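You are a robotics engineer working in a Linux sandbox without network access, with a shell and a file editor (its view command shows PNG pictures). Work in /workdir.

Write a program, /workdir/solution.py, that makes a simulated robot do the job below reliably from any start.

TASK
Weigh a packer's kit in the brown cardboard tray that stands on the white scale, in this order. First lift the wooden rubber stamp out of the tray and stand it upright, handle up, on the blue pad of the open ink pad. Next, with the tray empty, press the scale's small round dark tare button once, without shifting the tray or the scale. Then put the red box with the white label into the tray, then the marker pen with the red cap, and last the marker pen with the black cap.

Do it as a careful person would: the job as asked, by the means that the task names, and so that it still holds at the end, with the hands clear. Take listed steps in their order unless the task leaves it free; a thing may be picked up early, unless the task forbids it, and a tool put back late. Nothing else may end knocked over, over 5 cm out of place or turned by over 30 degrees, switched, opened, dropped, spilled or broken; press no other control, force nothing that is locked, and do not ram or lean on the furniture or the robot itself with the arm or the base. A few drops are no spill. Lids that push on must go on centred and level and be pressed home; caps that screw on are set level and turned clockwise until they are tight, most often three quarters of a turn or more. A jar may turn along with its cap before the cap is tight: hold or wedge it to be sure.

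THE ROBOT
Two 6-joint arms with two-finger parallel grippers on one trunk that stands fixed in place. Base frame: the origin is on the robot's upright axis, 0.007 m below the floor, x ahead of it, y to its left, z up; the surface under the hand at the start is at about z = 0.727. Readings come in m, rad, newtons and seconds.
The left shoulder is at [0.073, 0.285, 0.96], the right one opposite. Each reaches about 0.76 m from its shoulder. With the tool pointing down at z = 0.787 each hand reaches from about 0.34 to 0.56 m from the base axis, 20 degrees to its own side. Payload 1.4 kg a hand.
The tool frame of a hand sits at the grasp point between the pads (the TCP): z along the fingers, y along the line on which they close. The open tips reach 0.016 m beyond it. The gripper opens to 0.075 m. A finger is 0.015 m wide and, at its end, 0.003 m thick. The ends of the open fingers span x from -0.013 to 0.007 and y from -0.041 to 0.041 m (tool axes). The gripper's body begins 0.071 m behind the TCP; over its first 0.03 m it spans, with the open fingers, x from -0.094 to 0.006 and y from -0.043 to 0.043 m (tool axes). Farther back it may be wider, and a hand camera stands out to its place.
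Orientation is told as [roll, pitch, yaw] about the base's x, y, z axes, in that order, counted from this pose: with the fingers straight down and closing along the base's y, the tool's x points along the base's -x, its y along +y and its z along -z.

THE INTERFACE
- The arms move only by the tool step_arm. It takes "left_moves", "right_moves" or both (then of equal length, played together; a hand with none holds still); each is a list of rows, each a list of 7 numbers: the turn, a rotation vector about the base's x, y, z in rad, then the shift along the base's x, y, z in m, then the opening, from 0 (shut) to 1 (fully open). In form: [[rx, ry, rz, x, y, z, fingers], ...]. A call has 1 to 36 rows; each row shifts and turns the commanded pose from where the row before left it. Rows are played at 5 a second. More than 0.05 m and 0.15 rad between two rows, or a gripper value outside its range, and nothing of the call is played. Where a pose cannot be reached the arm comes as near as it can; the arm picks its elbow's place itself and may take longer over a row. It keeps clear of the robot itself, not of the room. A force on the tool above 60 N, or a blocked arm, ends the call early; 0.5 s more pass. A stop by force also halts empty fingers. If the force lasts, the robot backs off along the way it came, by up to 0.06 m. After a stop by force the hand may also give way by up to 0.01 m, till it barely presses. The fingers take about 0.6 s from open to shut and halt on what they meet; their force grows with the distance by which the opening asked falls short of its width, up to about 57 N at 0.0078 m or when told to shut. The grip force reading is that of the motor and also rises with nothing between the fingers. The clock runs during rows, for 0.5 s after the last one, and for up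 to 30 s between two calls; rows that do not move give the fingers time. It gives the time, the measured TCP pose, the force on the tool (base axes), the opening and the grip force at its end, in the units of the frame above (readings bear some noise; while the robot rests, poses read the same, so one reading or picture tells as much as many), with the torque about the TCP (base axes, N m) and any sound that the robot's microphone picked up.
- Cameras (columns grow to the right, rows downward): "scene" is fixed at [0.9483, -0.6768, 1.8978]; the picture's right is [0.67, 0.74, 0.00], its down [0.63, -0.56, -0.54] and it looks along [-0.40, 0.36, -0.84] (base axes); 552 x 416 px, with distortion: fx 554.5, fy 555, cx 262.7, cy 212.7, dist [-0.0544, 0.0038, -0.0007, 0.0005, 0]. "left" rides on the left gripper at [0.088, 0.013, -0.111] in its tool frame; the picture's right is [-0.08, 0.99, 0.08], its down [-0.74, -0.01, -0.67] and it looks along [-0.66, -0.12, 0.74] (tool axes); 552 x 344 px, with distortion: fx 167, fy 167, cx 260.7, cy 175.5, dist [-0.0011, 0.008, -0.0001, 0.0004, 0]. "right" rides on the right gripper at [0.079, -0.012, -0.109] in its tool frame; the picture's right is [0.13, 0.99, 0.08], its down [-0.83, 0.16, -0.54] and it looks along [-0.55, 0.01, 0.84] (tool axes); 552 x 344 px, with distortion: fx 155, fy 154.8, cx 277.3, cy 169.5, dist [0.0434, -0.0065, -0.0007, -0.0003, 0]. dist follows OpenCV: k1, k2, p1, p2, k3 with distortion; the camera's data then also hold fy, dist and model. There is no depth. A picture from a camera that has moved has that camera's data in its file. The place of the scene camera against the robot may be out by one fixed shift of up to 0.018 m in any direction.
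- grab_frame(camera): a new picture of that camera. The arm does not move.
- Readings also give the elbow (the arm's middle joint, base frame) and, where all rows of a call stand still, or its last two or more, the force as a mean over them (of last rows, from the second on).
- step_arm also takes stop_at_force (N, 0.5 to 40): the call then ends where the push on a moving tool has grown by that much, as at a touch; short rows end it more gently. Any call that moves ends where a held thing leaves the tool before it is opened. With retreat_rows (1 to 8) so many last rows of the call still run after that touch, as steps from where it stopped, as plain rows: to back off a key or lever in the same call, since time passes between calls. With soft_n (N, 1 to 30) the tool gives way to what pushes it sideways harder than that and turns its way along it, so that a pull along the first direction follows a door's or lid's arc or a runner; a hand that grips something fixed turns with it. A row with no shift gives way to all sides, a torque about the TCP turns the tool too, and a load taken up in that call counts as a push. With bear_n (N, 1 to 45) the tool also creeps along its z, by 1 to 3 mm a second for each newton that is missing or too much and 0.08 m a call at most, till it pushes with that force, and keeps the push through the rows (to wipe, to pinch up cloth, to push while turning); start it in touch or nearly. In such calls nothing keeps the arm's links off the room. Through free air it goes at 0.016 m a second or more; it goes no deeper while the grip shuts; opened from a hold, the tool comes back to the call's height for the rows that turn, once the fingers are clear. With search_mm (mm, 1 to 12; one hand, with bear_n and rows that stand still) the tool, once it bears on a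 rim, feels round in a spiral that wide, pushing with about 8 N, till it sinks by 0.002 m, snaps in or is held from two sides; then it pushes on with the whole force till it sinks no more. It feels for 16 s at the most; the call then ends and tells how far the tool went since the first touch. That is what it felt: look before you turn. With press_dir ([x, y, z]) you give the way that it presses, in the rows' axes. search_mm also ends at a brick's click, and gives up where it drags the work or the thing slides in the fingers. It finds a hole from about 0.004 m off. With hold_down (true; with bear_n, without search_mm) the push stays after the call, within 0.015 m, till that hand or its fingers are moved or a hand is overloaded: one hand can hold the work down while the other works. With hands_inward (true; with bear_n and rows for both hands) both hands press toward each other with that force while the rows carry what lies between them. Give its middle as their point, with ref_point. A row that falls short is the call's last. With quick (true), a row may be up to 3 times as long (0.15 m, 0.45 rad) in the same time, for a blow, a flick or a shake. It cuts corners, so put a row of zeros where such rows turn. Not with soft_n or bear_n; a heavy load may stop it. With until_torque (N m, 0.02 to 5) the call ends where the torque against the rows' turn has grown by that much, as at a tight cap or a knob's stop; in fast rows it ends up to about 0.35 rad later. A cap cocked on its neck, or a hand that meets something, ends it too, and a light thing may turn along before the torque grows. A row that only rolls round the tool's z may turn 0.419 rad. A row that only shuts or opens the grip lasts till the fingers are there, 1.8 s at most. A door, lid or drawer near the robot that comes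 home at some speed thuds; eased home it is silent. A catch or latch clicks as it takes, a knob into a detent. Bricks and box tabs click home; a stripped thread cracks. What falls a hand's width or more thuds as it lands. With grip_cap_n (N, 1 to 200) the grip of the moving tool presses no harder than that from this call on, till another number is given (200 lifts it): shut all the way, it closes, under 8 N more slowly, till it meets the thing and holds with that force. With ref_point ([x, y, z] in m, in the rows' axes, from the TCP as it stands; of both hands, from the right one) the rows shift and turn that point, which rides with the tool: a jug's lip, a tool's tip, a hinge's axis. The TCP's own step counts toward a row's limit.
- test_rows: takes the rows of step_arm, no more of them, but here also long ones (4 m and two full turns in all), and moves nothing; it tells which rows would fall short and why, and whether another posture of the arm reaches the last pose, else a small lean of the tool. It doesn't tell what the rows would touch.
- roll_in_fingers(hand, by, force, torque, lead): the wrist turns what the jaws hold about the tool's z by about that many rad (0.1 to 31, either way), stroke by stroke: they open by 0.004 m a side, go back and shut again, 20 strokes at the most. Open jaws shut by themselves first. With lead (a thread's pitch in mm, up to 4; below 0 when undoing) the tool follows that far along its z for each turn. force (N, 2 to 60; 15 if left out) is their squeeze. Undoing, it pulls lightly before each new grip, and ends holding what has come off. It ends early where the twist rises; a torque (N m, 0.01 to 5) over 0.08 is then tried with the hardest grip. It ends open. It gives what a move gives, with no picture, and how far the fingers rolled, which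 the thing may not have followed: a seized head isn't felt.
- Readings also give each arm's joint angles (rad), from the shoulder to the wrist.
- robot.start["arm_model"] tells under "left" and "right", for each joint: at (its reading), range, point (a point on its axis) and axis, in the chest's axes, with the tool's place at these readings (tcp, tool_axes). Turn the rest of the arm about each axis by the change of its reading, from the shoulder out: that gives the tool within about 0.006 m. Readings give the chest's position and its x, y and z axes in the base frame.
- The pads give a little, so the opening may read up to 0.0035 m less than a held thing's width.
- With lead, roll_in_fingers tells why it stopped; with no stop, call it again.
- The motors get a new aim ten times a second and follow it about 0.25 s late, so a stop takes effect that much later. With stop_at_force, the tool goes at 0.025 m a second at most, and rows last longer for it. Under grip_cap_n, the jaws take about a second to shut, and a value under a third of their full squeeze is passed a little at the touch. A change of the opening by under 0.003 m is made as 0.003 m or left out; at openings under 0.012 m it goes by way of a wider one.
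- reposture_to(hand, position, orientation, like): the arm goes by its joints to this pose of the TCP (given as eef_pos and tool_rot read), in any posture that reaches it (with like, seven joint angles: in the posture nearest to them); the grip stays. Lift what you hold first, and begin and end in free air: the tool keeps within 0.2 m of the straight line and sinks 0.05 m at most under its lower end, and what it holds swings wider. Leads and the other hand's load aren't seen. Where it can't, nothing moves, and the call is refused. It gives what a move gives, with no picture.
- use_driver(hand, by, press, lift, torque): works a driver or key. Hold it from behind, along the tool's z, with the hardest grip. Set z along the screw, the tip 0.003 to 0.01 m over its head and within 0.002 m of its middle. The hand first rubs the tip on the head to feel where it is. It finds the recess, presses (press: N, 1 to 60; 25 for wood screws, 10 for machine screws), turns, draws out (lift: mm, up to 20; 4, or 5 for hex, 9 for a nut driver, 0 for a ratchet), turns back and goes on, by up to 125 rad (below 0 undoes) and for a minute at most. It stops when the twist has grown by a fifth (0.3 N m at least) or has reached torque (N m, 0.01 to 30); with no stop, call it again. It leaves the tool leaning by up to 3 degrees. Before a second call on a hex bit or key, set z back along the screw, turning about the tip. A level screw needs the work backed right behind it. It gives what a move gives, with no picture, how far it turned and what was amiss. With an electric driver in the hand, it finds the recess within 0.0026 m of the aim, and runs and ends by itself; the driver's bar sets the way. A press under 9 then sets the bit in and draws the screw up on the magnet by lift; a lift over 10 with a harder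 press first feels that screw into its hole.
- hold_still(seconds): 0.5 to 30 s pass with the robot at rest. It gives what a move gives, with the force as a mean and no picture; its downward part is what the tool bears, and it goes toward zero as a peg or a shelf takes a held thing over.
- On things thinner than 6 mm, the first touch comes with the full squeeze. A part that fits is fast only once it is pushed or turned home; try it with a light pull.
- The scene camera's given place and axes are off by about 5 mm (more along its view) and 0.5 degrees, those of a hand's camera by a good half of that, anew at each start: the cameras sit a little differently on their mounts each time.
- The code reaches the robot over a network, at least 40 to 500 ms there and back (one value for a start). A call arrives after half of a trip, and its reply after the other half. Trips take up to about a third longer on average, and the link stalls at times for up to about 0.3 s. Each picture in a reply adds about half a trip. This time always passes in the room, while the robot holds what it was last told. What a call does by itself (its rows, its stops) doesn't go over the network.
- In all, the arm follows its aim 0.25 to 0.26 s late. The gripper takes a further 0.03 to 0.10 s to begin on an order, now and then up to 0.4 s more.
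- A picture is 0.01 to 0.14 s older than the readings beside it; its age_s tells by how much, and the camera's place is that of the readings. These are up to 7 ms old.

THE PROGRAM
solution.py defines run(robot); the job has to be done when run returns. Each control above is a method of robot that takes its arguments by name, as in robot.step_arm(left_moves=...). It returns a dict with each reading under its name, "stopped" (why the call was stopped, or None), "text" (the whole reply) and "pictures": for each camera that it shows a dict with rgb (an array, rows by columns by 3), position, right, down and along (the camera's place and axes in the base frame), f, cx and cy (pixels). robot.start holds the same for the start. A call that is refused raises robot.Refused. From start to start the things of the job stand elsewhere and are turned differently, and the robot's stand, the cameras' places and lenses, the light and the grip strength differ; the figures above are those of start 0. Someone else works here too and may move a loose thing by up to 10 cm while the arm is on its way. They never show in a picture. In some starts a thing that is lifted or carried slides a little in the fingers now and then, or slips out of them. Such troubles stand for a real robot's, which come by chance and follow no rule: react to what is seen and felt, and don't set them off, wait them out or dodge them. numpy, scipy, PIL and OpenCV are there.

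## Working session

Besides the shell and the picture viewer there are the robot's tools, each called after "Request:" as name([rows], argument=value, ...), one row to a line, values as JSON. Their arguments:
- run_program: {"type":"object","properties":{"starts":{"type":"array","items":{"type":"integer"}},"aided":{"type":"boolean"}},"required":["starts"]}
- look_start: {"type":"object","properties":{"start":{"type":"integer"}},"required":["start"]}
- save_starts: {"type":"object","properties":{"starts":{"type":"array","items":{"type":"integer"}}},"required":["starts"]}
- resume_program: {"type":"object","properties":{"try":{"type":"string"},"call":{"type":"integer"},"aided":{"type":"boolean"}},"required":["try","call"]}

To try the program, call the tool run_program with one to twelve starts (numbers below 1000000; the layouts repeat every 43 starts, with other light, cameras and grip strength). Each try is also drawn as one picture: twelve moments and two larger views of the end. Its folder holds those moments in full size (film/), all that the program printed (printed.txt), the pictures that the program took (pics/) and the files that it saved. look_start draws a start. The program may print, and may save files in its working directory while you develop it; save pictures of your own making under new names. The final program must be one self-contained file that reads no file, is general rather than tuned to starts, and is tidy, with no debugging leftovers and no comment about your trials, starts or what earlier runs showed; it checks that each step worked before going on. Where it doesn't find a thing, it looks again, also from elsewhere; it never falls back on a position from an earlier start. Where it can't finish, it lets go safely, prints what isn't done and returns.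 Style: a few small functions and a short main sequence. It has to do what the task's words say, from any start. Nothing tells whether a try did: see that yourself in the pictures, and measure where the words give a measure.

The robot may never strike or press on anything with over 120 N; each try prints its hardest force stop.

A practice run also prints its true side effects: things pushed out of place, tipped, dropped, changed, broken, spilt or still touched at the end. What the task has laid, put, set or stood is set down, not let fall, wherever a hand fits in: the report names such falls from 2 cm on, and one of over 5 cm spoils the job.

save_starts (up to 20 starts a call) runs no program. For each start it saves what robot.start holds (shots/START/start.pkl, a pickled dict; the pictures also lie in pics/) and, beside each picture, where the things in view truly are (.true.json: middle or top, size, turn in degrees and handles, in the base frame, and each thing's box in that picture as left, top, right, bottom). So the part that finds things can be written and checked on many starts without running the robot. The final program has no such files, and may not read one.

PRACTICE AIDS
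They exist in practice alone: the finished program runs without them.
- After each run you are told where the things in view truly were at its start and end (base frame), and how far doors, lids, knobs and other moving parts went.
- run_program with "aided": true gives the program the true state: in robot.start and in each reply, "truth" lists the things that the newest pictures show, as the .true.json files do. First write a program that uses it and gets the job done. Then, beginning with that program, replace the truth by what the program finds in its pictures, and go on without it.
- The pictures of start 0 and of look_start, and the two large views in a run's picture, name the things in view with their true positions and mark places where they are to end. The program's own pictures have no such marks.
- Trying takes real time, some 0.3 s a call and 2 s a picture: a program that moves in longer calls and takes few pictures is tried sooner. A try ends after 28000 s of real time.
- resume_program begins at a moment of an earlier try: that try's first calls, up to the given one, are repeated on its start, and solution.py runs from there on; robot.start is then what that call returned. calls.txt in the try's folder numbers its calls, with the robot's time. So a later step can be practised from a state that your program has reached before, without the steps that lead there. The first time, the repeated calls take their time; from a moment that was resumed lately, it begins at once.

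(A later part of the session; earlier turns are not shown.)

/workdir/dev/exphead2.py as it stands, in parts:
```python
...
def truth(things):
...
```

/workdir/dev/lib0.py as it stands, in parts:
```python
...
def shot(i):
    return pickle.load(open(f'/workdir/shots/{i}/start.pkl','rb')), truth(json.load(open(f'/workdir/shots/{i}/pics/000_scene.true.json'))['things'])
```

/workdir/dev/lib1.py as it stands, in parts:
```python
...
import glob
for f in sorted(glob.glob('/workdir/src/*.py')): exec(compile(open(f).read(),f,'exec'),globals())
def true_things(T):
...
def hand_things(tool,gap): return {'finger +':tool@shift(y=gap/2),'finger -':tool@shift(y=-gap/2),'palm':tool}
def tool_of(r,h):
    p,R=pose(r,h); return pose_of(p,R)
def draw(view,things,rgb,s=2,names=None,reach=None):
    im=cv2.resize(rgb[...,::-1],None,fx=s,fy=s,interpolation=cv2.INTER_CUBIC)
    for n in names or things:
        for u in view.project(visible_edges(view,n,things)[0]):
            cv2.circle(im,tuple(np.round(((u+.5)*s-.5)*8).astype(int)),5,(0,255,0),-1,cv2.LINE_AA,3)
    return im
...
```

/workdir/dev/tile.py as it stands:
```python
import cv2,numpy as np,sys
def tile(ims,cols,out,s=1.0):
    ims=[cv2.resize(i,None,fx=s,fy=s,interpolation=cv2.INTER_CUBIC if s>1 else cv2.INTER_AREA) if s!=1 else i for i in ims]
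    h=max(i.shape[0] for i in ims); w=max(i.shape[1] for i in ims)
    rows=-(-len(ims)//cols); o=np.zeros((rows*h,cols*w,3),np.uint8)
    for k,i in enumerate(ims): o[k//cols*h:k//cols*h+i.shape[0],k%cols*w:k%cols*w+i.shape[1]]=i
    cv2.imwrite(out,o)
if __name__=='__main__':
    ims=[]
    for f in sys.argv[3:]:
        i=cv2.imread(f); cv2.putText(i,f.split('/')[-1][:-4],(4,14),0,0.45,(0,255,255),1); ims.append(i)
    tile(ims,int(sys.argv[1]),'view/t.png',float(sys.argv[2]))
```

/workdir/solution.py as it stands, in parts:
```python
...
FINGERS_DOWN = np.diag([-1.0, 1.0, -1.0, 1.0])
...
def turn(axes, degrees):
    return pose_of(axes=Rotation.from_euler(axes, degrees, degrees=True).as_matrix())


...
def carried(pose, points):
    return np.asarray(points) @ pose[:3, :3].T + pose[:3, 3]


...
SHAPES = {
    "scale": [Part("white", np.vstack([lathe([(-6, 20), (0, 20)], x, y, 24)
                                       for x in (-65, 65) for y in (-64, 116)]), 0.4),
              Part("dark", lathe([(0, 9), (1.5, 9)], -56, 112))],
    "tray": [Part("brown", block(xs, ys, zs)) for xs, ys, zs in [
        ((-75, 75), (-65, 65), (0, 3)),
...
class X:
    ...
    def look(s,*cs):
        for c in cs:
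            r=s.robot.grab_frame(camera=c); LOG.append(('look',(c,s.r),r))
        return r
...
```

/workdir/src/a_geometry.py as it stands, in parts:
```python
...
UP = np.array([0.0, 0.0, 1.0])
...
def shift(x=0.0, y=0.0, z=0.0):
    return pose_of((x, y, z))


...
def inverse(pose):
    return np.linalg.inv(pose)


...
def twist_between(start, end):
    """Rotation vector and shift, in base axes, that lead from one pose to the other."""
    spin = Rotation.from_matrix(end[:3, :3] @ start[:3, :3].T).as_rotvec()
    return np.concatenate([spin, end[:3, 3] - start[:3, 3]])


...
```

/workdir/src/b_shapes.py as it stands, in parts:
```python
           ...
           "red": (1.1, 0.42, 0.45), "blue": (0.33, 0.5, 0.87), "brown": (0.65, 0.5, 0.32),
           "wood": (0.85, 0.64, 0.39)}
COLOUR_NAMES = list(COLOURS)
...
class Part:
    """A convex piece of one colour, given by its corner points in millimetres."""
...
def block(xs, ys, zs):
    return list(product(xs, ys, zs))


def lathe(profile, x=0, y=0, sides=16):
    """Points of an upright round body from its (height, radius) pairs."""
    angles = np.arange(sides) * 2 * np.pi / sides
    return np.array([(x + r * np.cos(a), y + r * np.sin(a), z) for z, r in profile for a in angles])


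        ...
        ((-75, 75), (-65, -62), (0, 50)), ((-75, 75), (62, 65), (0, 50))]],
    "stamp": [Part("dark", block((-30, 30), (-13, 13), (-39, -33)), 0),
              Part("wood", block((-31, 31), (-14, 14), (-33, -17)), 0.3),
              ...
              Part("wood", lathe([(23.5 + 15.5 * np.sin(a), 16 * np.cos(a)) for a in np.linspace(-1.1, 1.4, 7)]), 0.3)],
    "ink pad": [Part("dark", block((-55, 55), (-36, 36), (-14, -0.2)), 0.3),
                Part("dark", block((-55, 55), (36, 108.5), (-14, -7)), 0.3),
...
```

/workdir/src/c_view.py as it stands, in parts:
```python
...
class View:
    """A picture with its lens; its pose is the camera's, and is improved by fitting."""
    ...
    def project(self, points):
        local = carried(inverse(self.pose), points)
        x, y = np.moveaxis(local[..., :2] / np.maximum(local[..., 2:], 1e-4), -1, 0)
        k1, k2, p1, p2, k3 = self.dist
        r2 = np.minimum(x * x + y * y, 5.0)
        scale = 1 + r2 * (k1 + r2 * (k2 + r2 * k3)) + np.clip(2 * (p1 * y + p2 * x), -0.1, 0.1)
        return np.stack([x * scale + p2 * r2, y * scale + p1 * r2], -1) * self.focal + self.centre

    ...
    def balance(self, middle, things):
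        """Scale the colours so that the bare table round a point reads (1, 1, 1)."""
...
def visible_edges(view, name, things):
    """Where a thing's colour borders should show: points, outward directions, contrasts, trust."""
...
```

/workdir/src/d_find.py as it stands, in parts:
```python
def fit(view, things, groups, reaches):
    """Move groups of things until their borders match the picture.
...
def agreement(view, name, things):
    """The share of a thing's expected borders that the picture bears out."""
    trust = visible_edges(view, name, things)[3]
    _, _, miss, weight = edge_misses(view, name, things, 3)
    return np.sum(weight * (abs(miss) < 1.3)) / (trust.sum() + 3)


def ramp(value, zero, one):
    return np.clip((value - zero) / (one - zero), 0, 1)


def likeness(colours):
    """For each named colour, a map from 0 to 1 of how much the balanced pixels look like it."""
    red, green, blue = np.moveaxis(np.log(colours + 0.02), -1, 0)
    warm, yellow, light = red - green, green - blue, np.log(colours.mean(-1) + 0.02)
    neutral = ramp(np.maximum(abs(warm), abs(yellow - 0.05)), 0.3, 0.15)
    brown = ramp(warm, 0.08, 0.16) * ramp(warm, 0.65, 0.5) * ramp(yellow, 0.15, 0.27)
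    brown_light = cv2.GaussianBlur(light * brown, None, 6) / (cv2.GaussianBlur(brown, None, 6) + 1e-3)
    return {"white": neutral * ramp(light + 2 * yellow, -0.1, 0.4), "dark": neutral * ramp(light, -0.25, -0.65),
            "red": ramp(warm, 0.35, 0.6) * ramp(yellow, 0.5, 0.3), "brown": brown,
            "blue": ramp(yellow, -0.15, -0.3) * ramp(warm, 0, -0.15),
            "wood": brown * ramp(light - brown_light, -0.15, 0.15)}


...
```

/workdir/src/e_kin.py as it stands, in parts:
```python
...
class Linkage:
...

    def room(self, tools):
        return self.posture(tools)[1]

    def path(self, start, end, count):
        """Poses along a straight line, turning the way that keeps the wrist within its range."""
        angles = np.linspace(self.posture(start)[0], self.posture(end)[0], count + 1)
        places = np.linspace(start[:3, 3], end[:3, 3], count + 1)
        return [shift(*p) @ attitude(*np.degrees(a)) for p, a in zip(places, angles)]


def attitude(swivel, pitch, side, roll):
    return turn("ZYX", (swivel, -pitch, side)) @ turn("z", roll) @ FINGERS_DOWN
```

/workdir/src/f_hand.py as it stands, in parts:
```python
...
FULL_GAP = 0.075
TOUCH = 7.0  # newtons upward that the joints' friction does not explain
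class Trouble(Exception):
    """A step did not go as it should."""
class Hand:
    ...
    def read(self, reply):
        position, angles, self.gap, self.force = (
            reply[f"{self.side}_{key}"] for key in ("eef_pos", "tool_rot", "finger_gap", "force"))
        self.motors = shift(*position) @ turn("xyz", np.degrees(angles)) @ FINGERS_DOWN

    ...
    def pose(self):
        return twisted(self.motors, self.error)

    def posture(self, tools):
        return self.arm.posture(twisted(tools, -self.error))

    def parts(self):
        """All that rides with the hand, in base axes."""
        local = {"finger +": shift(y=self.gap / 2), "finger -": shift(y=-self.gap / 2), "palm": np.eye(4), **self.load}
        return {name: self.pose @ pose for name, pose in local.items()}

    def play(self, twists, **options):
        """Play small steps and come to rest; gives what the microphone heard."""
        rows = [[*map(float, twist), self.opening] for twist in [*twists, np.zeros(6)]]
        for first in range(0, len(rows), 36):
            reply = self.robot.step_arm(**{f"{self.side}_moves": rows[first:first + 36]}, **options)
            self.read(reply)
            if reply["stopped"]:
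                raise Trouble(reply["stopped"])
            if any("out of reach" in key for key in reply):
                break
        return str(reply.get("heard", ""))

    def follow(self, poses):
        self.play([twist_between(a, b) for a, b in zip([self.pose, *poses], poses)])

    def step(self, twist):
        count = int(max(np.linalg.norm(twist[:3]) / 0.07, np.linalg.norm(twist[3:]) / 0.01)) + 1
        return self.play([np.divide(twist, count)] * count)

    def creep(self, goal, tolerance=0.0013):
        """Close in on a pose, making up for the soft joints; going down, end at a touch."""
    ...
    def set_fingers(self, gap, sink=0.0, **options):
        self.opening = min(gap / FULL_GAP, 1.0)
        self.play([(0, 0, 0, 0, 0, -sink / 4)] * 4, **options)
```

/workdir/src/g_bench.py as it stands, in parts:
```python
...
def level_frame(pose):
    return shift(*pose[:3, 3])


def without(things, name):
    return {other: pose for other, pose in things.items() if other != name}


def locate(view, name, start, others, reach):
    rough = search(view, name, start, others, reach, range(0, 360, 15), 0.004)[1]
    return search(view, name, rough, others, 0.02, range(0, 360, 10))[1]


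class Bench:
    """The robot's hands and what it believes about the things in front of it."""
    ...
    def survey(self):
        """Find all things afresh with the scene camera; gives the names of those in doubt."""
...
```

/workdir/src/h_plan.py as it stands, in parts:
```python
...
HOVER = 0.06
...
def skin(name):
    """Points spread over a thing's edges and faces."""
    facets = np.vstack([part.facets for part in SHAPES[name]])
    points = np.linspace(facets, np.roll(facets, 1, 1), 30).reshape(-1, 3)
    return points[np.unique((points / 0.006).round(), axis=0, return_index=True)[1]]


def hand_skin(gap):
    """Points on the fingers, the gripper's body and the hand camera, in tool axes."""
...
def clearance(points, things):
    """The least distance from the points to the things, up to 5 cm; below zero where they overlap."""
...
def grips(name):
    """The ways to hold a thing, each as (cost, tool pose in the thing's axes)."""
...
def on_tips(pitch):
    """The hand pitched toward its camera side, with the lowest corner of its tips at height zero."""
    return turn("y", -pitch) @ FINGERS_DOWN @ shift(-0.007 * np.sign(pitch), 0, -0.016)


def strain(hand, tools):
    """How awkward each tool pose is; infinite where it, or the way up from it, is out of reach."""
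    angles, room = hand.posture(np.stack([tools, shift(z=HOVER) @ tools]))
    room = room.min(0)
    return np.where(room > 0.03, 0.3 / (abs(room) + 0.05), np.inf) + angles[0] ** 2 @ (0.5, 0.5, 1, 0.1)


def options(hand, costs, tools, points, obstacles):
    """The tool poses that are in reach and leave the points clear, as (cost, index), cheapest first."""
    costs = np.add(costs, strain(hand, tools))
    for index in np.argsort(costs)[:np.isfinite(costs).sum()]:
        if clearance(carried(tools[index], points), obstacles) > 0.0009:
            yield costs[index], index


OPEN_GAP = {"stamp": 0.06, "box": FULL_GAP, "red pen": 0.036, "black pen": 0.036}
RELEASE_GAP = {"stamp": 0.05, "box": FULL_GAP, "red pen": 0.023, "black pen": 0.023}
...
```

View /workdir/view/t.png

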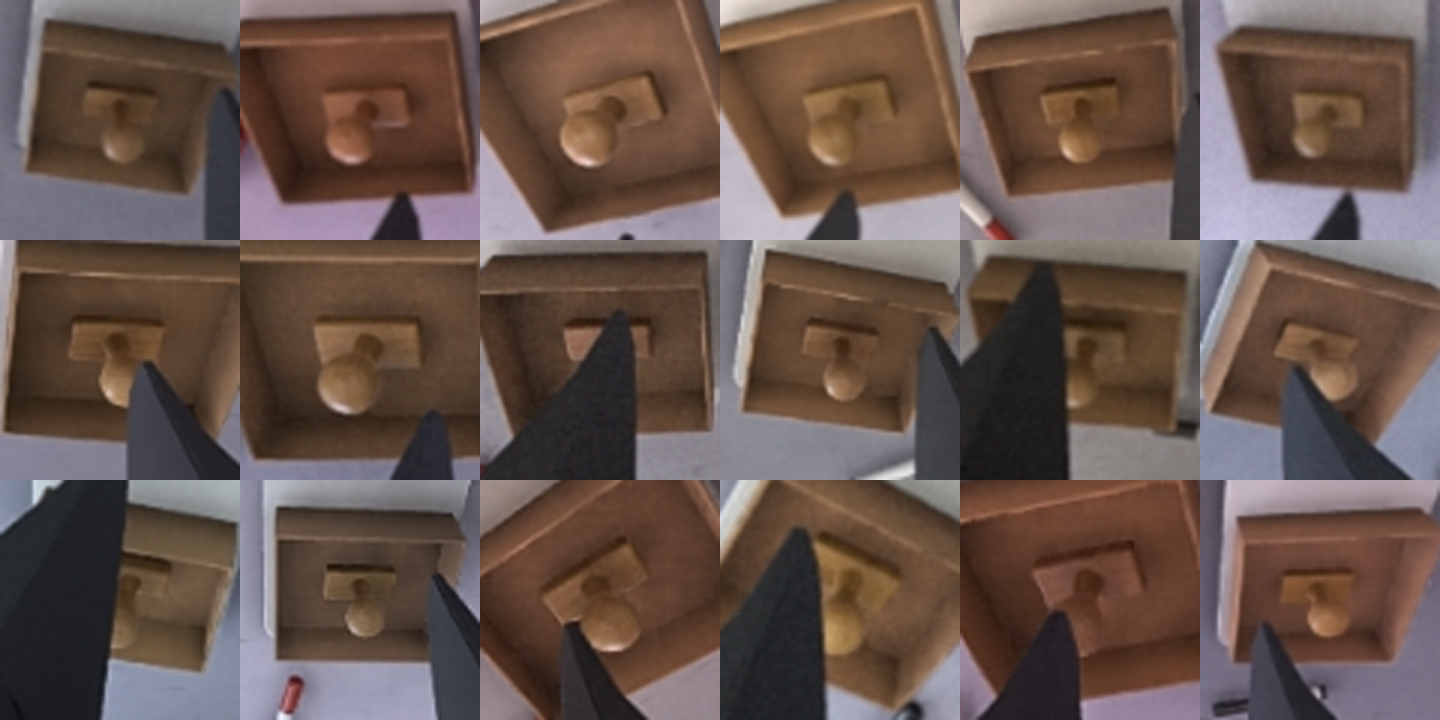

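```bash
cd /workdir && python - <<'E'
p='/workdir/src/b_shapes.py'; s=open(p).read()
a=s.index('    "stamp": ['); b=s.index('    "ink pad": [')
s=s[:a]+'''    "stamp": [Part("shaded wood", block((-29, 29), (-12, 12), (-39, -33)), 0),
              Part("shaded wood", block((-31, 31), (-14, 14), (-33, -17.1)), 0.15),
              Part("wood", block((-31, 31), (-14, 14), (-17.2, -17)), 0.5),
              Part("shaded wood", lathe([(-17, 7.5), (10, 9)]), 0.1),
              Part("wood", lathe([(23.5 + 15.5 * np.sin(a), 16 * np.cos(a)) for a in np.linspace(-1.1, 1.4, 7)]), 0.3)],
'''+s[b:]
s=s.replace('"wood": (0.85, 0.64, 0.39)}','"wood": (0.9, 0.7, 0.42), "shaded wood": (0.45, 0.32, 0.19)}')
open(p,'w').write(s)
p='/workdir/src/d_find.py'; s=open(p).read()
s=s.replace('''"wood": brown * ramp(light - brown_light, -0.15, 0.15)}''','''"wood": brown * ramp(light - brown_light, -0.1, 0.2), "shaded wood": brown * ramp(light - brown_light, 0.2, -0.1)}''')
open(p,'w').write(s)
p='/workdir/src/c_view.py'; s=open(p).read()
open(p,'w').write(s)
E
cat > dev/e4.py <<'E'
from lib1 import *
import time
rng=np.random.default_rng(0); ims=[]; R=[]
def cases():
    for i in range(0,30):
        s,T=shot(i); TH=true_things(T); h='right' if TH['tray'][1,3]<-.1 else 'left'
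        yield i,s['pictures'][h],tool_of(s,h),TH
    for f in ('008_start0',):
        L=pickle.load(open(f'../runs/{f}/log.pkl','rb')); TH=true_things(truth(L[0][2]['truth']))
        for k,a,r in [l for l in L if l[0]=='look'][:4]: yield f,r['pictures'][a[0]],tool_of(a[1],a[0]),TH
for i,p,tool,TH in cases():
    v=View(p); th={**TH,**hand_things(tool,.075)}; v.balance(TH['tray'][:3,3]-.018*UP+[.1,0,0],th)
    m,mo=fit(v,th,[(list(TH),level_frame(tool),CAMERA)],(24,16,10,6,4,3,2,2))
    v.pose=inverse(mo[0])@v.pose; m={k:inverse(mo[0])@q for k,q in m.items()}; S=m['stamp']
    def e(q): d=twist_between(S,q)*([57.3]*3+[1000]*3); d[2]=(d[2]+90)%180-90; return d.round(1)
    f1=fit(v,m,[(['stamp'],level_frame(S),SLID)],(4,3,2,2))[0]
    q=locate(v,'stamp',shift(.03,.02)@S,without(m,'stamp'),.13); f2=fit(v,{**m,'stamp':q},[(['stamp'],level_frame(q),SLID)],(4,3,2,2))[0]
    q=S@shift(.035,.035); f3=fit(v,{**m,'stamp':q},[(['stamp'],level_frame(q),SLID)],(4,3,2,2))[0]
    print(i,'n%.0f'%visible_edges(v,'stamp',m)[3].sum(),e(f1['stamp'])[2:5],'%.2f'%agreement(v,'stamp',f1),e(f2['stamp'])[2:5],'%.2f'%agreement(v,'stamp',f2),'wrong %.2f'%agreement(v,'stamp',f3))
    if isinstance(i,str): u=(v.project(S[:3,3])*4).astype(int); ims.append(draw(v,f1,p['rgb'],4,['stamp'])[max(u[1]-220,0):u[1]+220,u[0]-200:u[0]+200])
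tile(ims,4,'/workdir/view/t.png',1)
E
cd dev; python e4.py
```

```text
0 n17 [ 0.5 -5.4 -2.1] 0.73 [ 0.5 -5.4 -2.2] 0.73 wrong 0.33
1 n19 [-1.  -2.4  1.6] 0.65 [-1.1 -2.5  1.6] 0.65 wrong 0.17
2 n16 [ 0.9 -0.9  0.4] 0.68 [ 0.9 -0.9  0.4] 0.68 wrong 0.19
3 n19 [-0.4 -3.1  0.7] 0.56 [-0.4 -3.1  0.7] 0.56 wrong 0.11
4 n21 [ 0.5 -4.5 -2. ] 0.71 [ 0.4 -4.5 -2. ] 0.71 wrong 0.19
5 n15 [-0.8 -3.7  0.6] 0.67 [-0.8 -3.7  0.6] 0.67 wrong 0.14
6 n15 [ 1.7 -4.1 -3.7] 0.76 [ 1.8 -4.2 -3.8] 0.76 wrong 0.14
7 n22 [-0.7 -2.4  2. ] 0.72 [-0.7 -2.4  2. ] 0.72 wrong 0.22
8 n8 [ 0.6 -3.8  1.6] 0.61 [ 84.3 -27.6 -14.5] 0.27 wrong 0.07
9 n16 [ 0.9 -4.7 -1.4] 0.64 [ 0.9 -4.8 -1.4] 0.64 wrong 0.28
10 n11 [-1.3 -6.7  2.6] 0.44 [ 81.1 -31.4  28.7] 0.19 wrong 0.27
11 n15 [ 1.1 -3.1 -1.7] 0.73 [ 1.1 -3.1 -1.8] 0.73 wrong 0.09
12 n11 [-1.7 -7.7 -0.5] 0.55 [ 87.9 -33.7  36.1] 0.35 wrong 0.36
13 n16 [ 0.3 -3.8 -0.6] 0.71 [ 0.4 -3.8 -0.7] 0.71 wrong 0.26
14 n23 [-0.6 -1.7 -3.1] 0.58 [-0.6 -1.7 -3.1] 0.58 wrong 0.22
15 n14 [ 0.4 -7.   1.3] 0.57 [ 0.3 -7.   1.4] 0.57 wrong 0.36
16 n22 [ 0.9 -4.   2. ] 0.54 [ 0.9 -4.   2. ] 0.54 wrong 0.12
17 n15 [ 0.3 -2.9 -3.2] 0.69 [ 0.2 -2.9 -3.3] 0.69 wrong 0.23
18 n24 [ 0.3 -3.  -2.3] 0.66 [ 0.4 -3.1 -2.4] 0.66 wrong 0.10
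19 n18 [ 0.1 -5.1  0.5] 0.71 [ 0.1 -5.2  0.5] 0.72 wrong 0.22
20 n25 [ 0.6 -3.9  1.7] 0.64 [ 0.5 -3.9  1.7] 0.65 wrong 0.13
21 n8 [-0.6 -5.   1.9] 0.59 [ 88.7 -25.3  65.4] 0.33 wrong 0.24
22 n8 [ 0.7 -5.9  2.7] 0.54 [ 79.6 -36.7 -11.2] 0.28 wrong 0.00
23 n11 [ 1.7 -3.8  0.7] 0.65 [  0.9 -13.4  38.9] 0.32 wrong 0.24
24 n16 [-0.  -4.2  1.7] 0.73 [-0.  -4.2  1.7] 0.73 wrong 0.08
25 n15 [ 0.7 -4.9  2. ] 0.75 [ 0.7 -4.9  2. ] 0.75 wrong 0.18
26 n25 [-0.9 -3.1  1.1] 0.67 [-0.9 -3.1  1.1] 0.67 wrong 0.13
27 n7 [ 1.  -5.4 -2.3] 0.71 [-59.8 -44.6  48.1] 0.14 wrong 0.07
28 n11 [ 0.2 -5.5  0.9] 0.48 [ 15.  -17.2  38.9] 0.24 wrong 0.20
29 n14 [ 0.8 -5.5  1.1] 0.51 [ 0.8 -5.5  1.1] 0.51 wrong 0.22
008_start0 n33 [ 0.9 -2.1 -0.8] 0.64 [ 1.1 -2.2 -0.8] 0.64 wrong 0.30
008_start0 n37 [ 0.4 -2.6 -0.6] 0.51 [ 0.5 -2.6 -0.5] 0.53 wrong 0.25
008_start0 n36 [ 0.5 -2.8  0.4] 0.58 [ 0.5 -2.8  0.6] 0.57 wrong 0.23
008_start0 n45 [ 0.2 -3.   0. ] 0.54 [ 0.2 -3.   0. ] 0.54 wrong 0.14
```

View /workdir/view/t.png

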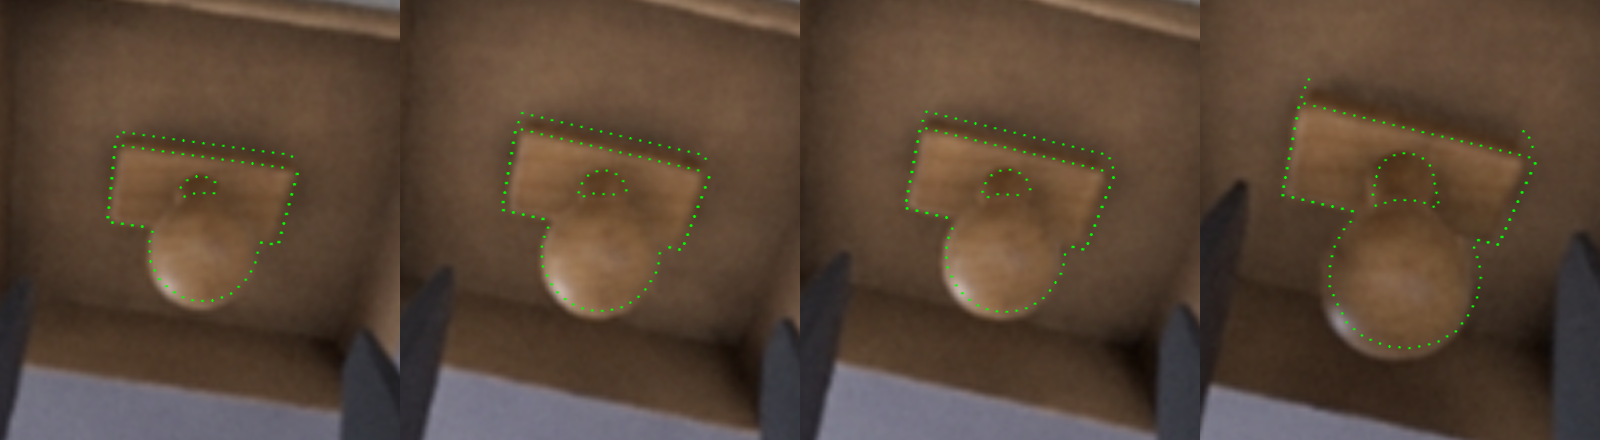

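```bash
cd /workdir/dev && cat > e5.py <<'E'
from lib1 import *
exec(open('e4.py').read().split('for i,p,tool')[0])
C=[]
for i,p,tool,TH in cases():
    v=View(p); th={**TH,**hand_things(tool,.075)}; v.balance(TH['tray'][:3,3]-.018*UP+[.1,0,0],th)
    m,mo=fit(v,th,[(list(TH),level_frame(tool),CAMERA)],(24,16,10,6,4,3,2,2)); C.append((v,m))
def test(top,hx,hy,kz,kr):
    SHAPES['stamp']=[Part("shaded wood", block((-29, 29), (-12, 12), (-39, -35)), 0),Part("shaded wood", block((-hx, hx), (-hy, hy), (-35, top-.1)), 0.15),Part("wood", block((-hx, hx), (-hy, hy), (top-.2, top)), 0.5),
      Part("shaded wood", lathe([(top, 7.5), (10, 9)]), 0.1),Part("wood", lathe([(kz + kr * np.sin(a), kr * np.cos(a)) for a in np.linspace(-1.1, 1.4, 7)]), 0.3)]
    R=[]
    for v,m in C:
        f=fit(v,m,[(['stamp'],level_frame(m['stamp']),SLID)],(4,3,2,2))[0]; R.append([(f['stamp']-m['stamp'])[0,3]*1000,agreement(v,'stamp',f)])
    R=np.array(R); print(top,hx,hy,kz,kr,R[:-4].mean(0),R[-4:].mean(0))
for top in (-19,-21,-23,-25): test(top,31,14,23,16)
test(-22,31,15,23,16);test(-22,31,13,23,16);test(-22,31,14,23,16.6);test(-22,31,14,25,16);test(-22,30.3,14,23,16)
E
python e5.py
```

```text
-19 31 14 23 16 [-2.8923  0.6756] [-1.8456  0.6213]
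-21 31 14 23 16 [-1.7205  0.6891] [-1.0451  0.7343]
-23 31 14 23 16 [-0.5679  0.6714] [-0.2859  0.786 ]
-25 31 14 23 16 [0.4849 0.6679] [0.4434 0.7815]
-22 31 15 23 16 [-0.7369  0.6947] [0.0413 0.766 ]
-22 31 13 23 16 [-1.7559  0.6451] [-1.6676  0.6225]
-22 31 14 23 16.6 [-1.2603  0.6773] [-0.7381  0.7908]
-22 31 14 25 16 [-1.3806  0.6855] [-0.9017  0.7508]
-22 30.3 14 23 16 [-1.1726  0.6839] [-0.6391  0.7894]
```

```bash
cd /workdir && python - <<'E'
p='/workdir/src/b_shapes.py'; s=open(p).read()
a=s.index('    "stamp": ['); b=s.index('    "ink pad": [')
s=s[:a]+'''    "stamp": [Part("shaded wood", block((-29, 29), (-13, 13), (-39, -36)), 0),
              Part("shaded wood", block((-30.5, 30.5), (-14.5, 14.5), (-36, -23.1)), 0.15),
              Part("wood", block((-30.5, 30.5), (-14.5, 14.5), (-23.2, -23)), 0.5),
              Part("shaded wood", lathe([(-23, 7.5), (10, 9)]), 0.1),
              Part("wood", lathe([(23 + 16.3 * np.sin(a), 16.3 * np.cos(a)) for a in np.linspace(-1.1, 1.4, 7)]), 0.3)],
'''+s[b:]
open(p,'w').write(s)
p='/workdir/src/h_plan.py'; s=open(p).read()
a=s.index('OPEN_GAP = ')
s=s[:a]+'''OPEN_GAP = {"stamp": FULL_GAP, "box": FULL_GAP, "red pen": 0.042, "black pen": 0.042}
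RELEASE_GAP = {"stamp": 0.055, "box": FULL_GAP, "red pen": 0.023, "black pen": 0.023}


def best_release(bench, hand, name, hold, places):
    """The cost and the tool pose of the best way to set a held thing on one of the places."""
    tools = np.array([pose for _, pose in places]) @ hold
    turning = np.linalg.norm(tools[:, :3, :3] - hand.pose[:3, :3], axis=(1, 2)) * bool(hand.load)
    cost, index = next(options(hand, [cost for cost, _ in places] + turning, tools, hand_skin(RELEASE_GAP[name]),
                               bench.obstacles(hand, name)), (np.inf, 0))
    return cost, tools[index]


def best_grip(bench, name, places):
    """The cost, hand and hold of the best way to pick a thing up for one of the places."""
    costs, holds = (np.array(column) for column in zip(*grips(name)))
    best = np.inf, None, None
    for hand in bench.hands:
        for cost, index in options(hand, costs, bench.things[name] @ holds, hand_skin(RELEASE_GAP[name]),
                                   bench.obstacles(hand, name)):
            if cost > best[0]:
                break
            cost += best_release(bench, hand, name, holds[index], places)[0]
            if cost < best[0]:
                best = cost, hand, holds[index]
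    return best


def route(bench, hand, goal):
    """The lowest way up, across and down to a pose that stays in reach and clear of all things."""
    points = np.vstack([hand_skin(hand.gap), *(carried(hold, skin(name)) for name, hold in hand.load.items())])
    obstacles = bench.obstacles(hand)
    trunk = {"trunk": shift(x=-0.012) @ obstacles.pop("trunk")}
    for rise, drop in sorted(product(np.arange(0, 0.21, 0.025), repeat=2), key=sum):
        first, last = shift(z=rise) @ hand.pose, shift(z=drop) @ goal
        across = hand.path(first, last)
        if hand.posture(across[1:])[1].min() > 0 and all(
                clearance(carried(pose, points), obstacles) > 0.009 + 0.012 * (0 < index < len(across) - 1)
                and clearance(carried(pose, points), trunk) > 0 for index, pose in enumerate(across)):
            return [*hand.path(hand.pose, first), *across, *hand.path(last, goal)]
    raise Trouble(f"there is no clear way for the {hand.side} hand")


def places_on_pad(bench, name):
    """The stamp upright on the blue pad, about lengthwise."""
    return [(abs(askew) / 15, bench.things["ink pad"] @ turn("z", yaw + askew) @ RESTS[name][0])
            for yaw, askew in product((0, 180), range(-20, 21, 5))]


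def places_by_wall(bench, name):
    """The box lengthwise in the tray, a finger's thickness from one wall."""
    return [(abs(tilt) / 3 + (15 - aside) / 3,
             bench.things["tray"] @ shift(0, side * aside / 1000, TRAY_FLOOR + abs(tilt) * 0.0006)
             @ RESTS[name][0] @ turn("XZ", (tilt, yaw)))
            for side, yaw, aside, tilt in product((1, -1), (90, -90), (15, 12, 9), (0, -5, 5, -10, 10))]


def places_beside_box(bench, name):
    """A pen lengthwise in the lane between the box and the tray's wall, the lower the better."""
    floor = bench.things["tray"] @ shift(z=TRAY_FLOOR) @ RESTS[name][0]
    box = carried(inverse(floor) @ bench.things["box"], skin("box"))[:, 1]
    lane = (box.max() + 0.0615 if box.mean() < 0 else box.min() - 0.0615) / 2
    places = [((height / 12) ** 2 + abs(aside) / 5 + abs(tilt) / 6,
               floor @ shift(0, lane + aside / 1000, height / 1000) @ turn("y", tilt))
              for height, aside, tilt in product(range(6, 40, 3), (0, -3, 3), (0, -8, 8, -16, 16))]
    return [(cost + abs(roll) / 10, pose @ turn("ZX", (yaw, roll))) for cost, pose in places
            if clearance(carried(pose, skin(name)), without(bench.things, name)) > 0
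            for yaw, roll in product((0, 180), (0, -12, 12, -24, 24))]
'''
open(p,'w').write(s)
p='/workdir/src/e_kin.py'; s=open(p).read()
a=s.index('    def room(self'); b=s.index('def attitude')
s=s[:a].rstrip()+'\n\n\n'+s[b:]
open(p,'w').write(s)
p='/workdir/src/f_hand.py'; s=open(p).read()
s=s.replace('''    def parts(self):''','''    def path(self, start, end):
        """Poses along a straight line, turning the way that keeps the wrist within its range."""
        ends = np.array([start, end])
        ends = np.hstack([ends[:, :3, 3], np.degrees(self.arm.posture(ends)[0])])
        span = abs(ends[1] - ends[0])
        count = int(max(np.linalg.norm(span[:3]) / 0.02, span[3:].sum() / 7)) + 2
        return [shift(*point[:3]) @ attitude(*point[3:]) for point in np.linspace(*ends, count)]

    def parts(self):''')
open(p,'w').write(s)
E
cat > src/i_job.py <<'E'


# ---------------------------------------------------------------- the steps of the job

SQUEEZE = {"stamp": 25, "box": 15, "red pen": 20, "black pen": 20}
WIDTH = {"stamp": 0.032, "box": 0.07, "red pen": 0.018, "black pen": 0.018}


def park(bench, hand):
    rest = shift(0.29, 0.46 if hand.side == "left" else -0.46, bench.table + 0.25) @ FINGERS_DOWN
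    if np.linalg.norm((rest - hand.pose)[:3, 3]) > 0.05:
        hand.follow(route(bench, hand, rest))


def travel(bench, hand, goal):
    for other in bench.hands:
        if other is not hand:
            park(bench, other)
    hand.follow(route(bench, hand, goal))
    hand.creep(goal, 0.006)


def hover_over(bench, name, places):
    """Bring the best hand over a thing, choosing again if the thing turns out to lie elsewhere."""
    for _ in range(4):
        planned = bench.things[name]
        _, hand, hold = best_grip(bench, name, places(bench, name))
        if hand is None:
            raise Trouble(f"no hand reaches the {name}")
        hand.opening = 1.0
        travel(bench, hand, shift(z=HOVER + 0.02) @ planned @ hold)
        bench.see(hand, name)
        change = abs(twist_between(planned, bench.things[name]))
        if change[:3].max() < 0.2 and change[3:].max() < 0.02 and np.isfinite(strain(hand, bench.things[name] @ hold)):
            return hand, hold
    raise Trouble(f"the {name} does not stay in place")


def straddle(hand, grasp):
    """The box barely fits: lower one finger beside it, lean on it, then bring the other one down."""
    tip = shift(0, FULL_GAP / 2, 0.016)
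    tilted = grasp @ tip @ turn("x", 11) @ inverse(tip)
    outward = grasp[:3, 1]
    hand.creep(shift(*(0.005 * outward + 0.025 * UP)) @ tilted, 0.003)
    hand.creep(shift(*(0.005 * outward + 0.005 * UP)) @ tilted, 0.002)
    hand.creep(shift(*(-0.005 * outward + 0.005 * UP)) @ tilted, 0.002)
    return shift(*(-0.007 * outward)) @ grasp


def pick(bench, name, places):
    hand, hold = hover_over(bench, name, places)
    hand.opening = OPEN_GAP[name] / FULL_GAP
    hand.creep(shift(z=0.035) @ bench.things[name] @ hold, 0.003)
    bench.see(hand, name)
    grasp = bench.things[name] @ hold
    if np.linalg.norm((grasp - hand.pose)[:2, 3]) > 0.012:
        raise Trouble(f"the {name} has moved")
    sink = max(bench.table + 0.001 - carried(grasp, hand_skin(hand.gap))[:, 2].min(), 0)
    hand.creep(straddle(hand, grasp) if name == "box" else shift(z=sink) @ grasp)
    hand.set_fingers(0, sink, grip_cap_n=SQUEEZE[name])
    if abs(hand.gap + 0.002 - WIDTH[name]) > 0.005:
        raise Trouble(f"the fingers missed the {name}")
    hand.load = {name: inverse(hand.pose) @ bench.things.pop(name)}
    hand.load[name][1, 3] = 0
    hand.creep(shift(z=HOVER) @ hand.pose, 0.006)
    return hand


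def let_go(bench, hand, gap=FULL_GAP):
    bench.things.update({name: hand.pose @ hold for name, hold in hand.load.items()})
    bench.handled.update(hand.load)
    hand.load = {}
    hand.set_fingers(gap)
    for height in (0.015, 0.05):
        hand.creep(shift(z=height) @ hand.pose, 0.005)


def put(bench, hand, name, places, support):
    def release_pose():
        cost, tool = best_release(bench, hand, name, inverse(hand.load[name]), places(bench, name))
        if np.isinf(cost):
            raise Trouble(f"the {name} cannot be set down as it is held")
        return tool

    travel(bench, hand, shift(z=HOVER + 0.015) @ release_pose())
    for height in (0.052, 0.034, 0.015):
        bench.see(hand, support)
        hand.creep(shift(z=height) @ release_pose(), 0.002)
    bench.see(hand, support)
    hand.creep(shift(z=-0.001) @ release_pose())
    let_go(bench, hand, RELEASE_GAP[name])
    bench.see(hand, name)


def press_tare(bench):
    """Press the button with shut fingers, a little deeper each time, until it clicks."""
    costs, tips = zip(*[(abs(pitch) / 15, shift(-0.056, 0.112, 0.002) @ turn("z", yaw) @ on_tips(pitch))
                        for yaw, pitch in product(range(0, 360, 15), (0, 15, 30))])
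    choices = [(*next(options(hand, costs, shift(z=0.008) @ bench.things["scale"] @ tips, hand_skin(0.014) - (0.005, 0, 0),
                              bench.obstacles(hand)), (np.inf, 0)), hand) for hand in bench.hands]
    cost, index, hand = min(choices, key=lambda choice: choice[0])
    if np.isinf(cost):
        raise Trouble("no hand reaches the tare button")
    hand.opening = 1.0
    travel(bench, hand, shift(z=HOVER + 0.02) @ bench.things["scale"] @ tips[index])
    for height in (0.025, 0.004):
        bench.see(hand, "scale")
        hand.set_fingers(0, grip_cap_n=10)
        hand.creep(shift(z=height) @ bench.things["scale"] @ tips[index])
    clicked = False
    for _ in range(12):
        clicked = "click" in hand.step((0, 0, 0, 0, 0, -0.002))
        if clicked or hand.force[2] > 2 * TOUCH:
            break
    hand.creep(shift(z=HOVER) @ hand.pose, 0.006)
    if not clicked:
        raise Trouble("the tare button did not click")


def bring(bench, name, places, support):
    bench.look(None, name)
    put(bench, pick(bench, name, places), name, places, support)


def run(robot):
    bench = Bench(robot)
    bench.survey()
    for hand in bench.hands:
        bench.look(hand, "tray")
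    bring(bench, "stamp", places_on_pad, "ink pad")
    press_tare(bench)
    bring(bench, "box", places_by_wall, "tray")
    bring(bench, "red pen", places_beside_box, "tray")
    bring(bench, "black pen", places_beside_box, "tray")
    for hand in bench.hands:
        park(bench, hand)
E
cat > dev/tail.py <<'E'


# ======== development only
import pickle, time, traceback
np.set_printoptions(suppress=True, precision=3, linewidth=200)
def _tw(t): return '['+' '.join('%.1f'%v for v in np.multiply(t,[57.3]*3+[1000]*3))+']'
def _ps(p): return '(%.0f %.0f %.0f|%.0f %.0f %.0f)'%(*(p[:3,3]*1000),*Rotation.from_matrix(p[:3,:3]).as_euler('ZYX',degrees=True))
class _Rec:
    def __init__(s,robot): s.robot=robot; s.start=robot.start; s.log=[('start',None,robot.start)]; s.Refused=robot.Refused; s.n=0; s.t=0
    def __getattr__(s,k):
        def f(**a):
            r=getattr(s.robot,k)(**a); s.log.append((k,a,r)); s.n+=1; s.t=r.get('time_s',s.t)
            odd={k:v for k,v in r.items() if k=='heard' or 'reach' in k or (k=='stopped' and v)}
            if odd: print('   !',s.n,str(odd)[:260])
            return r
        return f
def _spy():
    g=globals()
    def wrap(owner,name,after):
        f=getattr(owner,name) if owner else g[name]
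        def w(*a,**k):
            r=f(*a,**k); after(r,*a,**k); return r
        setattr(owner,name,w) if owner else g.update({name:w})
    M=[]
    wrap(Bench,'match',lambda r,b,view,hand,name,*a:M.append((r,view)))
    def lk(r,b,hand,name,*a,**k):
        if not M: return
        best,view=max(M,key=lambda m:sum(m[0][0].values())+2*m[0][0][name])
        print(b.robot.n,'look',hand and hand.side,name,r,'hyp',[m[0] is best for m in M].index(True),'/',len(M),' '.join('%s%.2f'%(k[:3],v) for k,v in best[0].items() if v>0),_ps(b.things[name]),hand and 'err'+_tw(hand.error),*[_ps(p) for p in (hand.load.values() if hand else ())])
        if '_SHOW' in g: g['_SHOW'](b.robot.n,view,best[1])
        M.clear()
    wrap(Bench,'look',lk)
    wrap(Hand,'creep',lambda r,h,goal,tol=.0013:(tol<.0015 or np.linalg.norm(twist_between(h.pose,goal)[3:])>tol) and print(h.robot.n,'  crept',_tw(twist_between(h.pose,goal)),'F',h.force))
    wrap(Hand,'set_fingers',lambda r,h,*a,**k:print(h.robot.n,'  fingers',h.gap,'F',h.force,'t',h.robot.t))
    wrap(None,'best_grip',lambda r,b,n,p:print(b.robot.n,'PLAN',n,'%.1f'%r[0],r[1] and (r[1].side,_ps(r[2]),np.degrees(r[1].posture(b.things[n]@r[2])[0]).round())))
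    wrap(Bench,'survey',lambda r,b,*a:print('survey',r,b.table,{n:_ps(p) for n,p in b.things.items()}))
_spy(); _run=run
def run(robot):
    rec=_Rec(robot); t0=time.process_time()
    try: _run(rec)
    except Exception: print(traceback.format_exc())
    finally:
        print('calls',rec.n,'robot time',rec.t,'cpu %.0f'%(time.process_time()-t0))
        if '_SHOW' not in globals(): pickle.dump(rec.log,open('log.pkl','wb'))
E
cat > dev/build.sh <<'E'
#!/bin/bash
cd /workdir; if [ "$1" = final ]; then cat src/*.py > solution.py; else cat src/*.py dev/tail.py > solution.py; fi; python -m pyflakes solution.py 2>/dev/null; python -c "import solution"; rm -rf __pycache__
E
chmod +x dev/build.sh; dev/build.sh
cat > dev/replay.py <<'E'
"""replay.py rundir [new] [call numbers to draw]: re-run a try's program on its logged replies"""
import sys,pickle,glob,numpy as np,cv2
sys.path.insert(0,'/workdir/dev')
from tile import tile
d=glob.glob('/workdir/runs/'+sys.argv[1])[-1]; L=pickle.load(open(d+'/log.pkl','rb')); want=[int(a) for a in sys.argv[2:] if a.isdigit()]
class R:
    Refused=type('Refused',(Exception,),{}); start=L[0][2]; i=0
    def __getattr__(s,k):
        def f(**a):
            s.i+=1
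            if want and s.i>max(want): raise KeyboardInterrupt
            if k=='step_arm' and L[s.i][0]!=k: s.i-=1; return [l for l in L[:s.i+1] if l[0]==k][-1][2]
            while L[s.i][0]!=k: s.i+=1
            return L[s.i][2]
        return f
r=R(); ims=[]
def _SHOW(n,view,things):
    if r.i in want:
        rgb=list(L[r.i][2]['pictures'].values())[0]['rgb']; s=1.5; im=cv2.resize(rgb[...,::-1],None,fx=s,fy=s,interpolation=cv2.INTER_CUBIC)
        for k in things:
            for u in view.project(G['visible_edges'](view,k,things)[0]): cv2.circle(im,tuple(np.round(((u+.5)*s-.5)*8).astype(int)),4,(0,255,0),-1,cv2.LINE_AA,3)
        cv2.putText(im,str(r.i),(4,18),0,.6,(0,255,255),2); ims.append(im)
src=''.join(open(f).read() for f in sorted(glob.glob('/workdir/src/*.py'))+['/workdir/dev/tail.py']) if 'new' in sys.argv else open(d+'/solution.py').read()
G={'_SHOW':_SHOW}; exec(compile(src,'sol','exec'),G)
try: G['run'](r)
except KeyboardInterrupt: pass
if ims: tile(ims,2,'/workdir/view/t.png')
E
cat > /tmp/smoke.py <<'E'
import sys; sys.path.insert(0,'/workdir'); sys.dont_write_bytecode=True
import pickle,solution
class R:
    Refused=KeyError; start=pickle.load(open('/workdir/shots/%s/start.pkl'%sys.argv[1],'rb'))
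    def grab_frame(s,camera): return s.start
    def step_arm(s,**k): print({a:len(b) for a,b in k.items()}); return {**s.start,'stopped':'x'}
solution.run(R())
E
cd /tmp; OMP_NUM_THREADS=1 python smoke.py 1
```

```text
survey [] 0.733173499279323 {'tray': '(339 36 751|81 0 0)', 'ink pad': '(310 228 747|-102 -0 -0)', 'box': '(322 -138 751|133 -0 0)', 'red pen': '(533 -207 742|-151 -0 -0)', 'black pen': '(494 212 742|-114 -0 -0)', 'scale': '(337 36 751|80 0 0)', 'stamp': '(339 36 794|81 0 0)'}
2 look left tray True hyp 0 / 1 tra0.93 ink0.96 box0.97 red0.71 bla0.88 sca0.91 sta0.69 (338 37 751|81 0 0) err[1.8 0.7 -0.3 -10.4 -0.8 14.7]
3 look right tray True hyp 0 / 1 tra0.96 ink0.91 box0.97 red0.70 bla0.89 sca0.45 sta0.76 fin0.47 fin0.49 (340 37 751|81 0 0) err[-1.9 2.5 3.9 -6.3 -12.3 10.0]
4 look None stamp True hyp 2 / 3 tra0.84 ink0.94 box0.97 red0.92 bla0.93 sca0.92 sta0.72 (339 36 794|79 0 0) None
4 PLAN stamp 1.3 ('left', '(0 4 20|90 0 180)', array([-39.,   2.,  -1.,  28.]))
{'right_moves': 23}
   ! 5 {'stopped': 'x'}
Traceback (most recent call last):
  File "/workdir/solution.py", line 890, in run
    try: _run(rec)
         ~~~~^^^^^
  File "/workdir/solution.py", line 844, in run
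    bring(bench, "stamp", places_on_pad, "ink pad")
    ~~~~~^^^^^^^^^^^^^^^^^^^^^^^^^^^^^^^^^^^^^^^^^^
  File "/workdir/solution.py", line 836, in bring
    put(bench, pick(bench, name, places), name, places, support)
               ~~~~^^^^^^^^^^^^^^^^^^^^^
  File "/workdir/solution.py", line 765, in pick
    hand, hold = hover_over(bench, name, places)
                 ~~~~~~~~~~^^^^^^^^^^^^^^^^^^^^^
  File "/workdir/solution.py", line 745, in hover_over
    travel(bench, hand, shift(z=HOVER + 0.02) @ planned @ hold)
    ~~~~~~^^^^^^^^^^^^^^^^^^^^^^^^^^^^^^^^^^^^^^^^^^^^^^^^^^^^^
  File "/workdir/solution.py", line 732, in travel
    park(bench, other)
    ~~~~^^^^^^^^^^^^^^
  File "/workdir/solution.py", line 726, in park
    hand.follow(route(bench, hand, rest))
    ~~~~~~~~~~~^^^^^^^^^^^^^^^^^^^^^^^^^^
  File "/workdir/solution.py", line 439, in follow
    self.play([twist_between(a, b) for a, b in zip([self.pose, *poses], poses)])
    ~~~~~~~~~^^^^^^^^^^^^^^^^^^^^^^^^^^^^^^^^^^^^^^^^^^^^^^^^^^^^^^^^^^^^^^^^^^^
  File "/workdir/solution.py", line 433, in play
    raise Trouble(reply["stopped"])
solution.Trouble: x

calls 5 robot time 0.0 cpu 2
```

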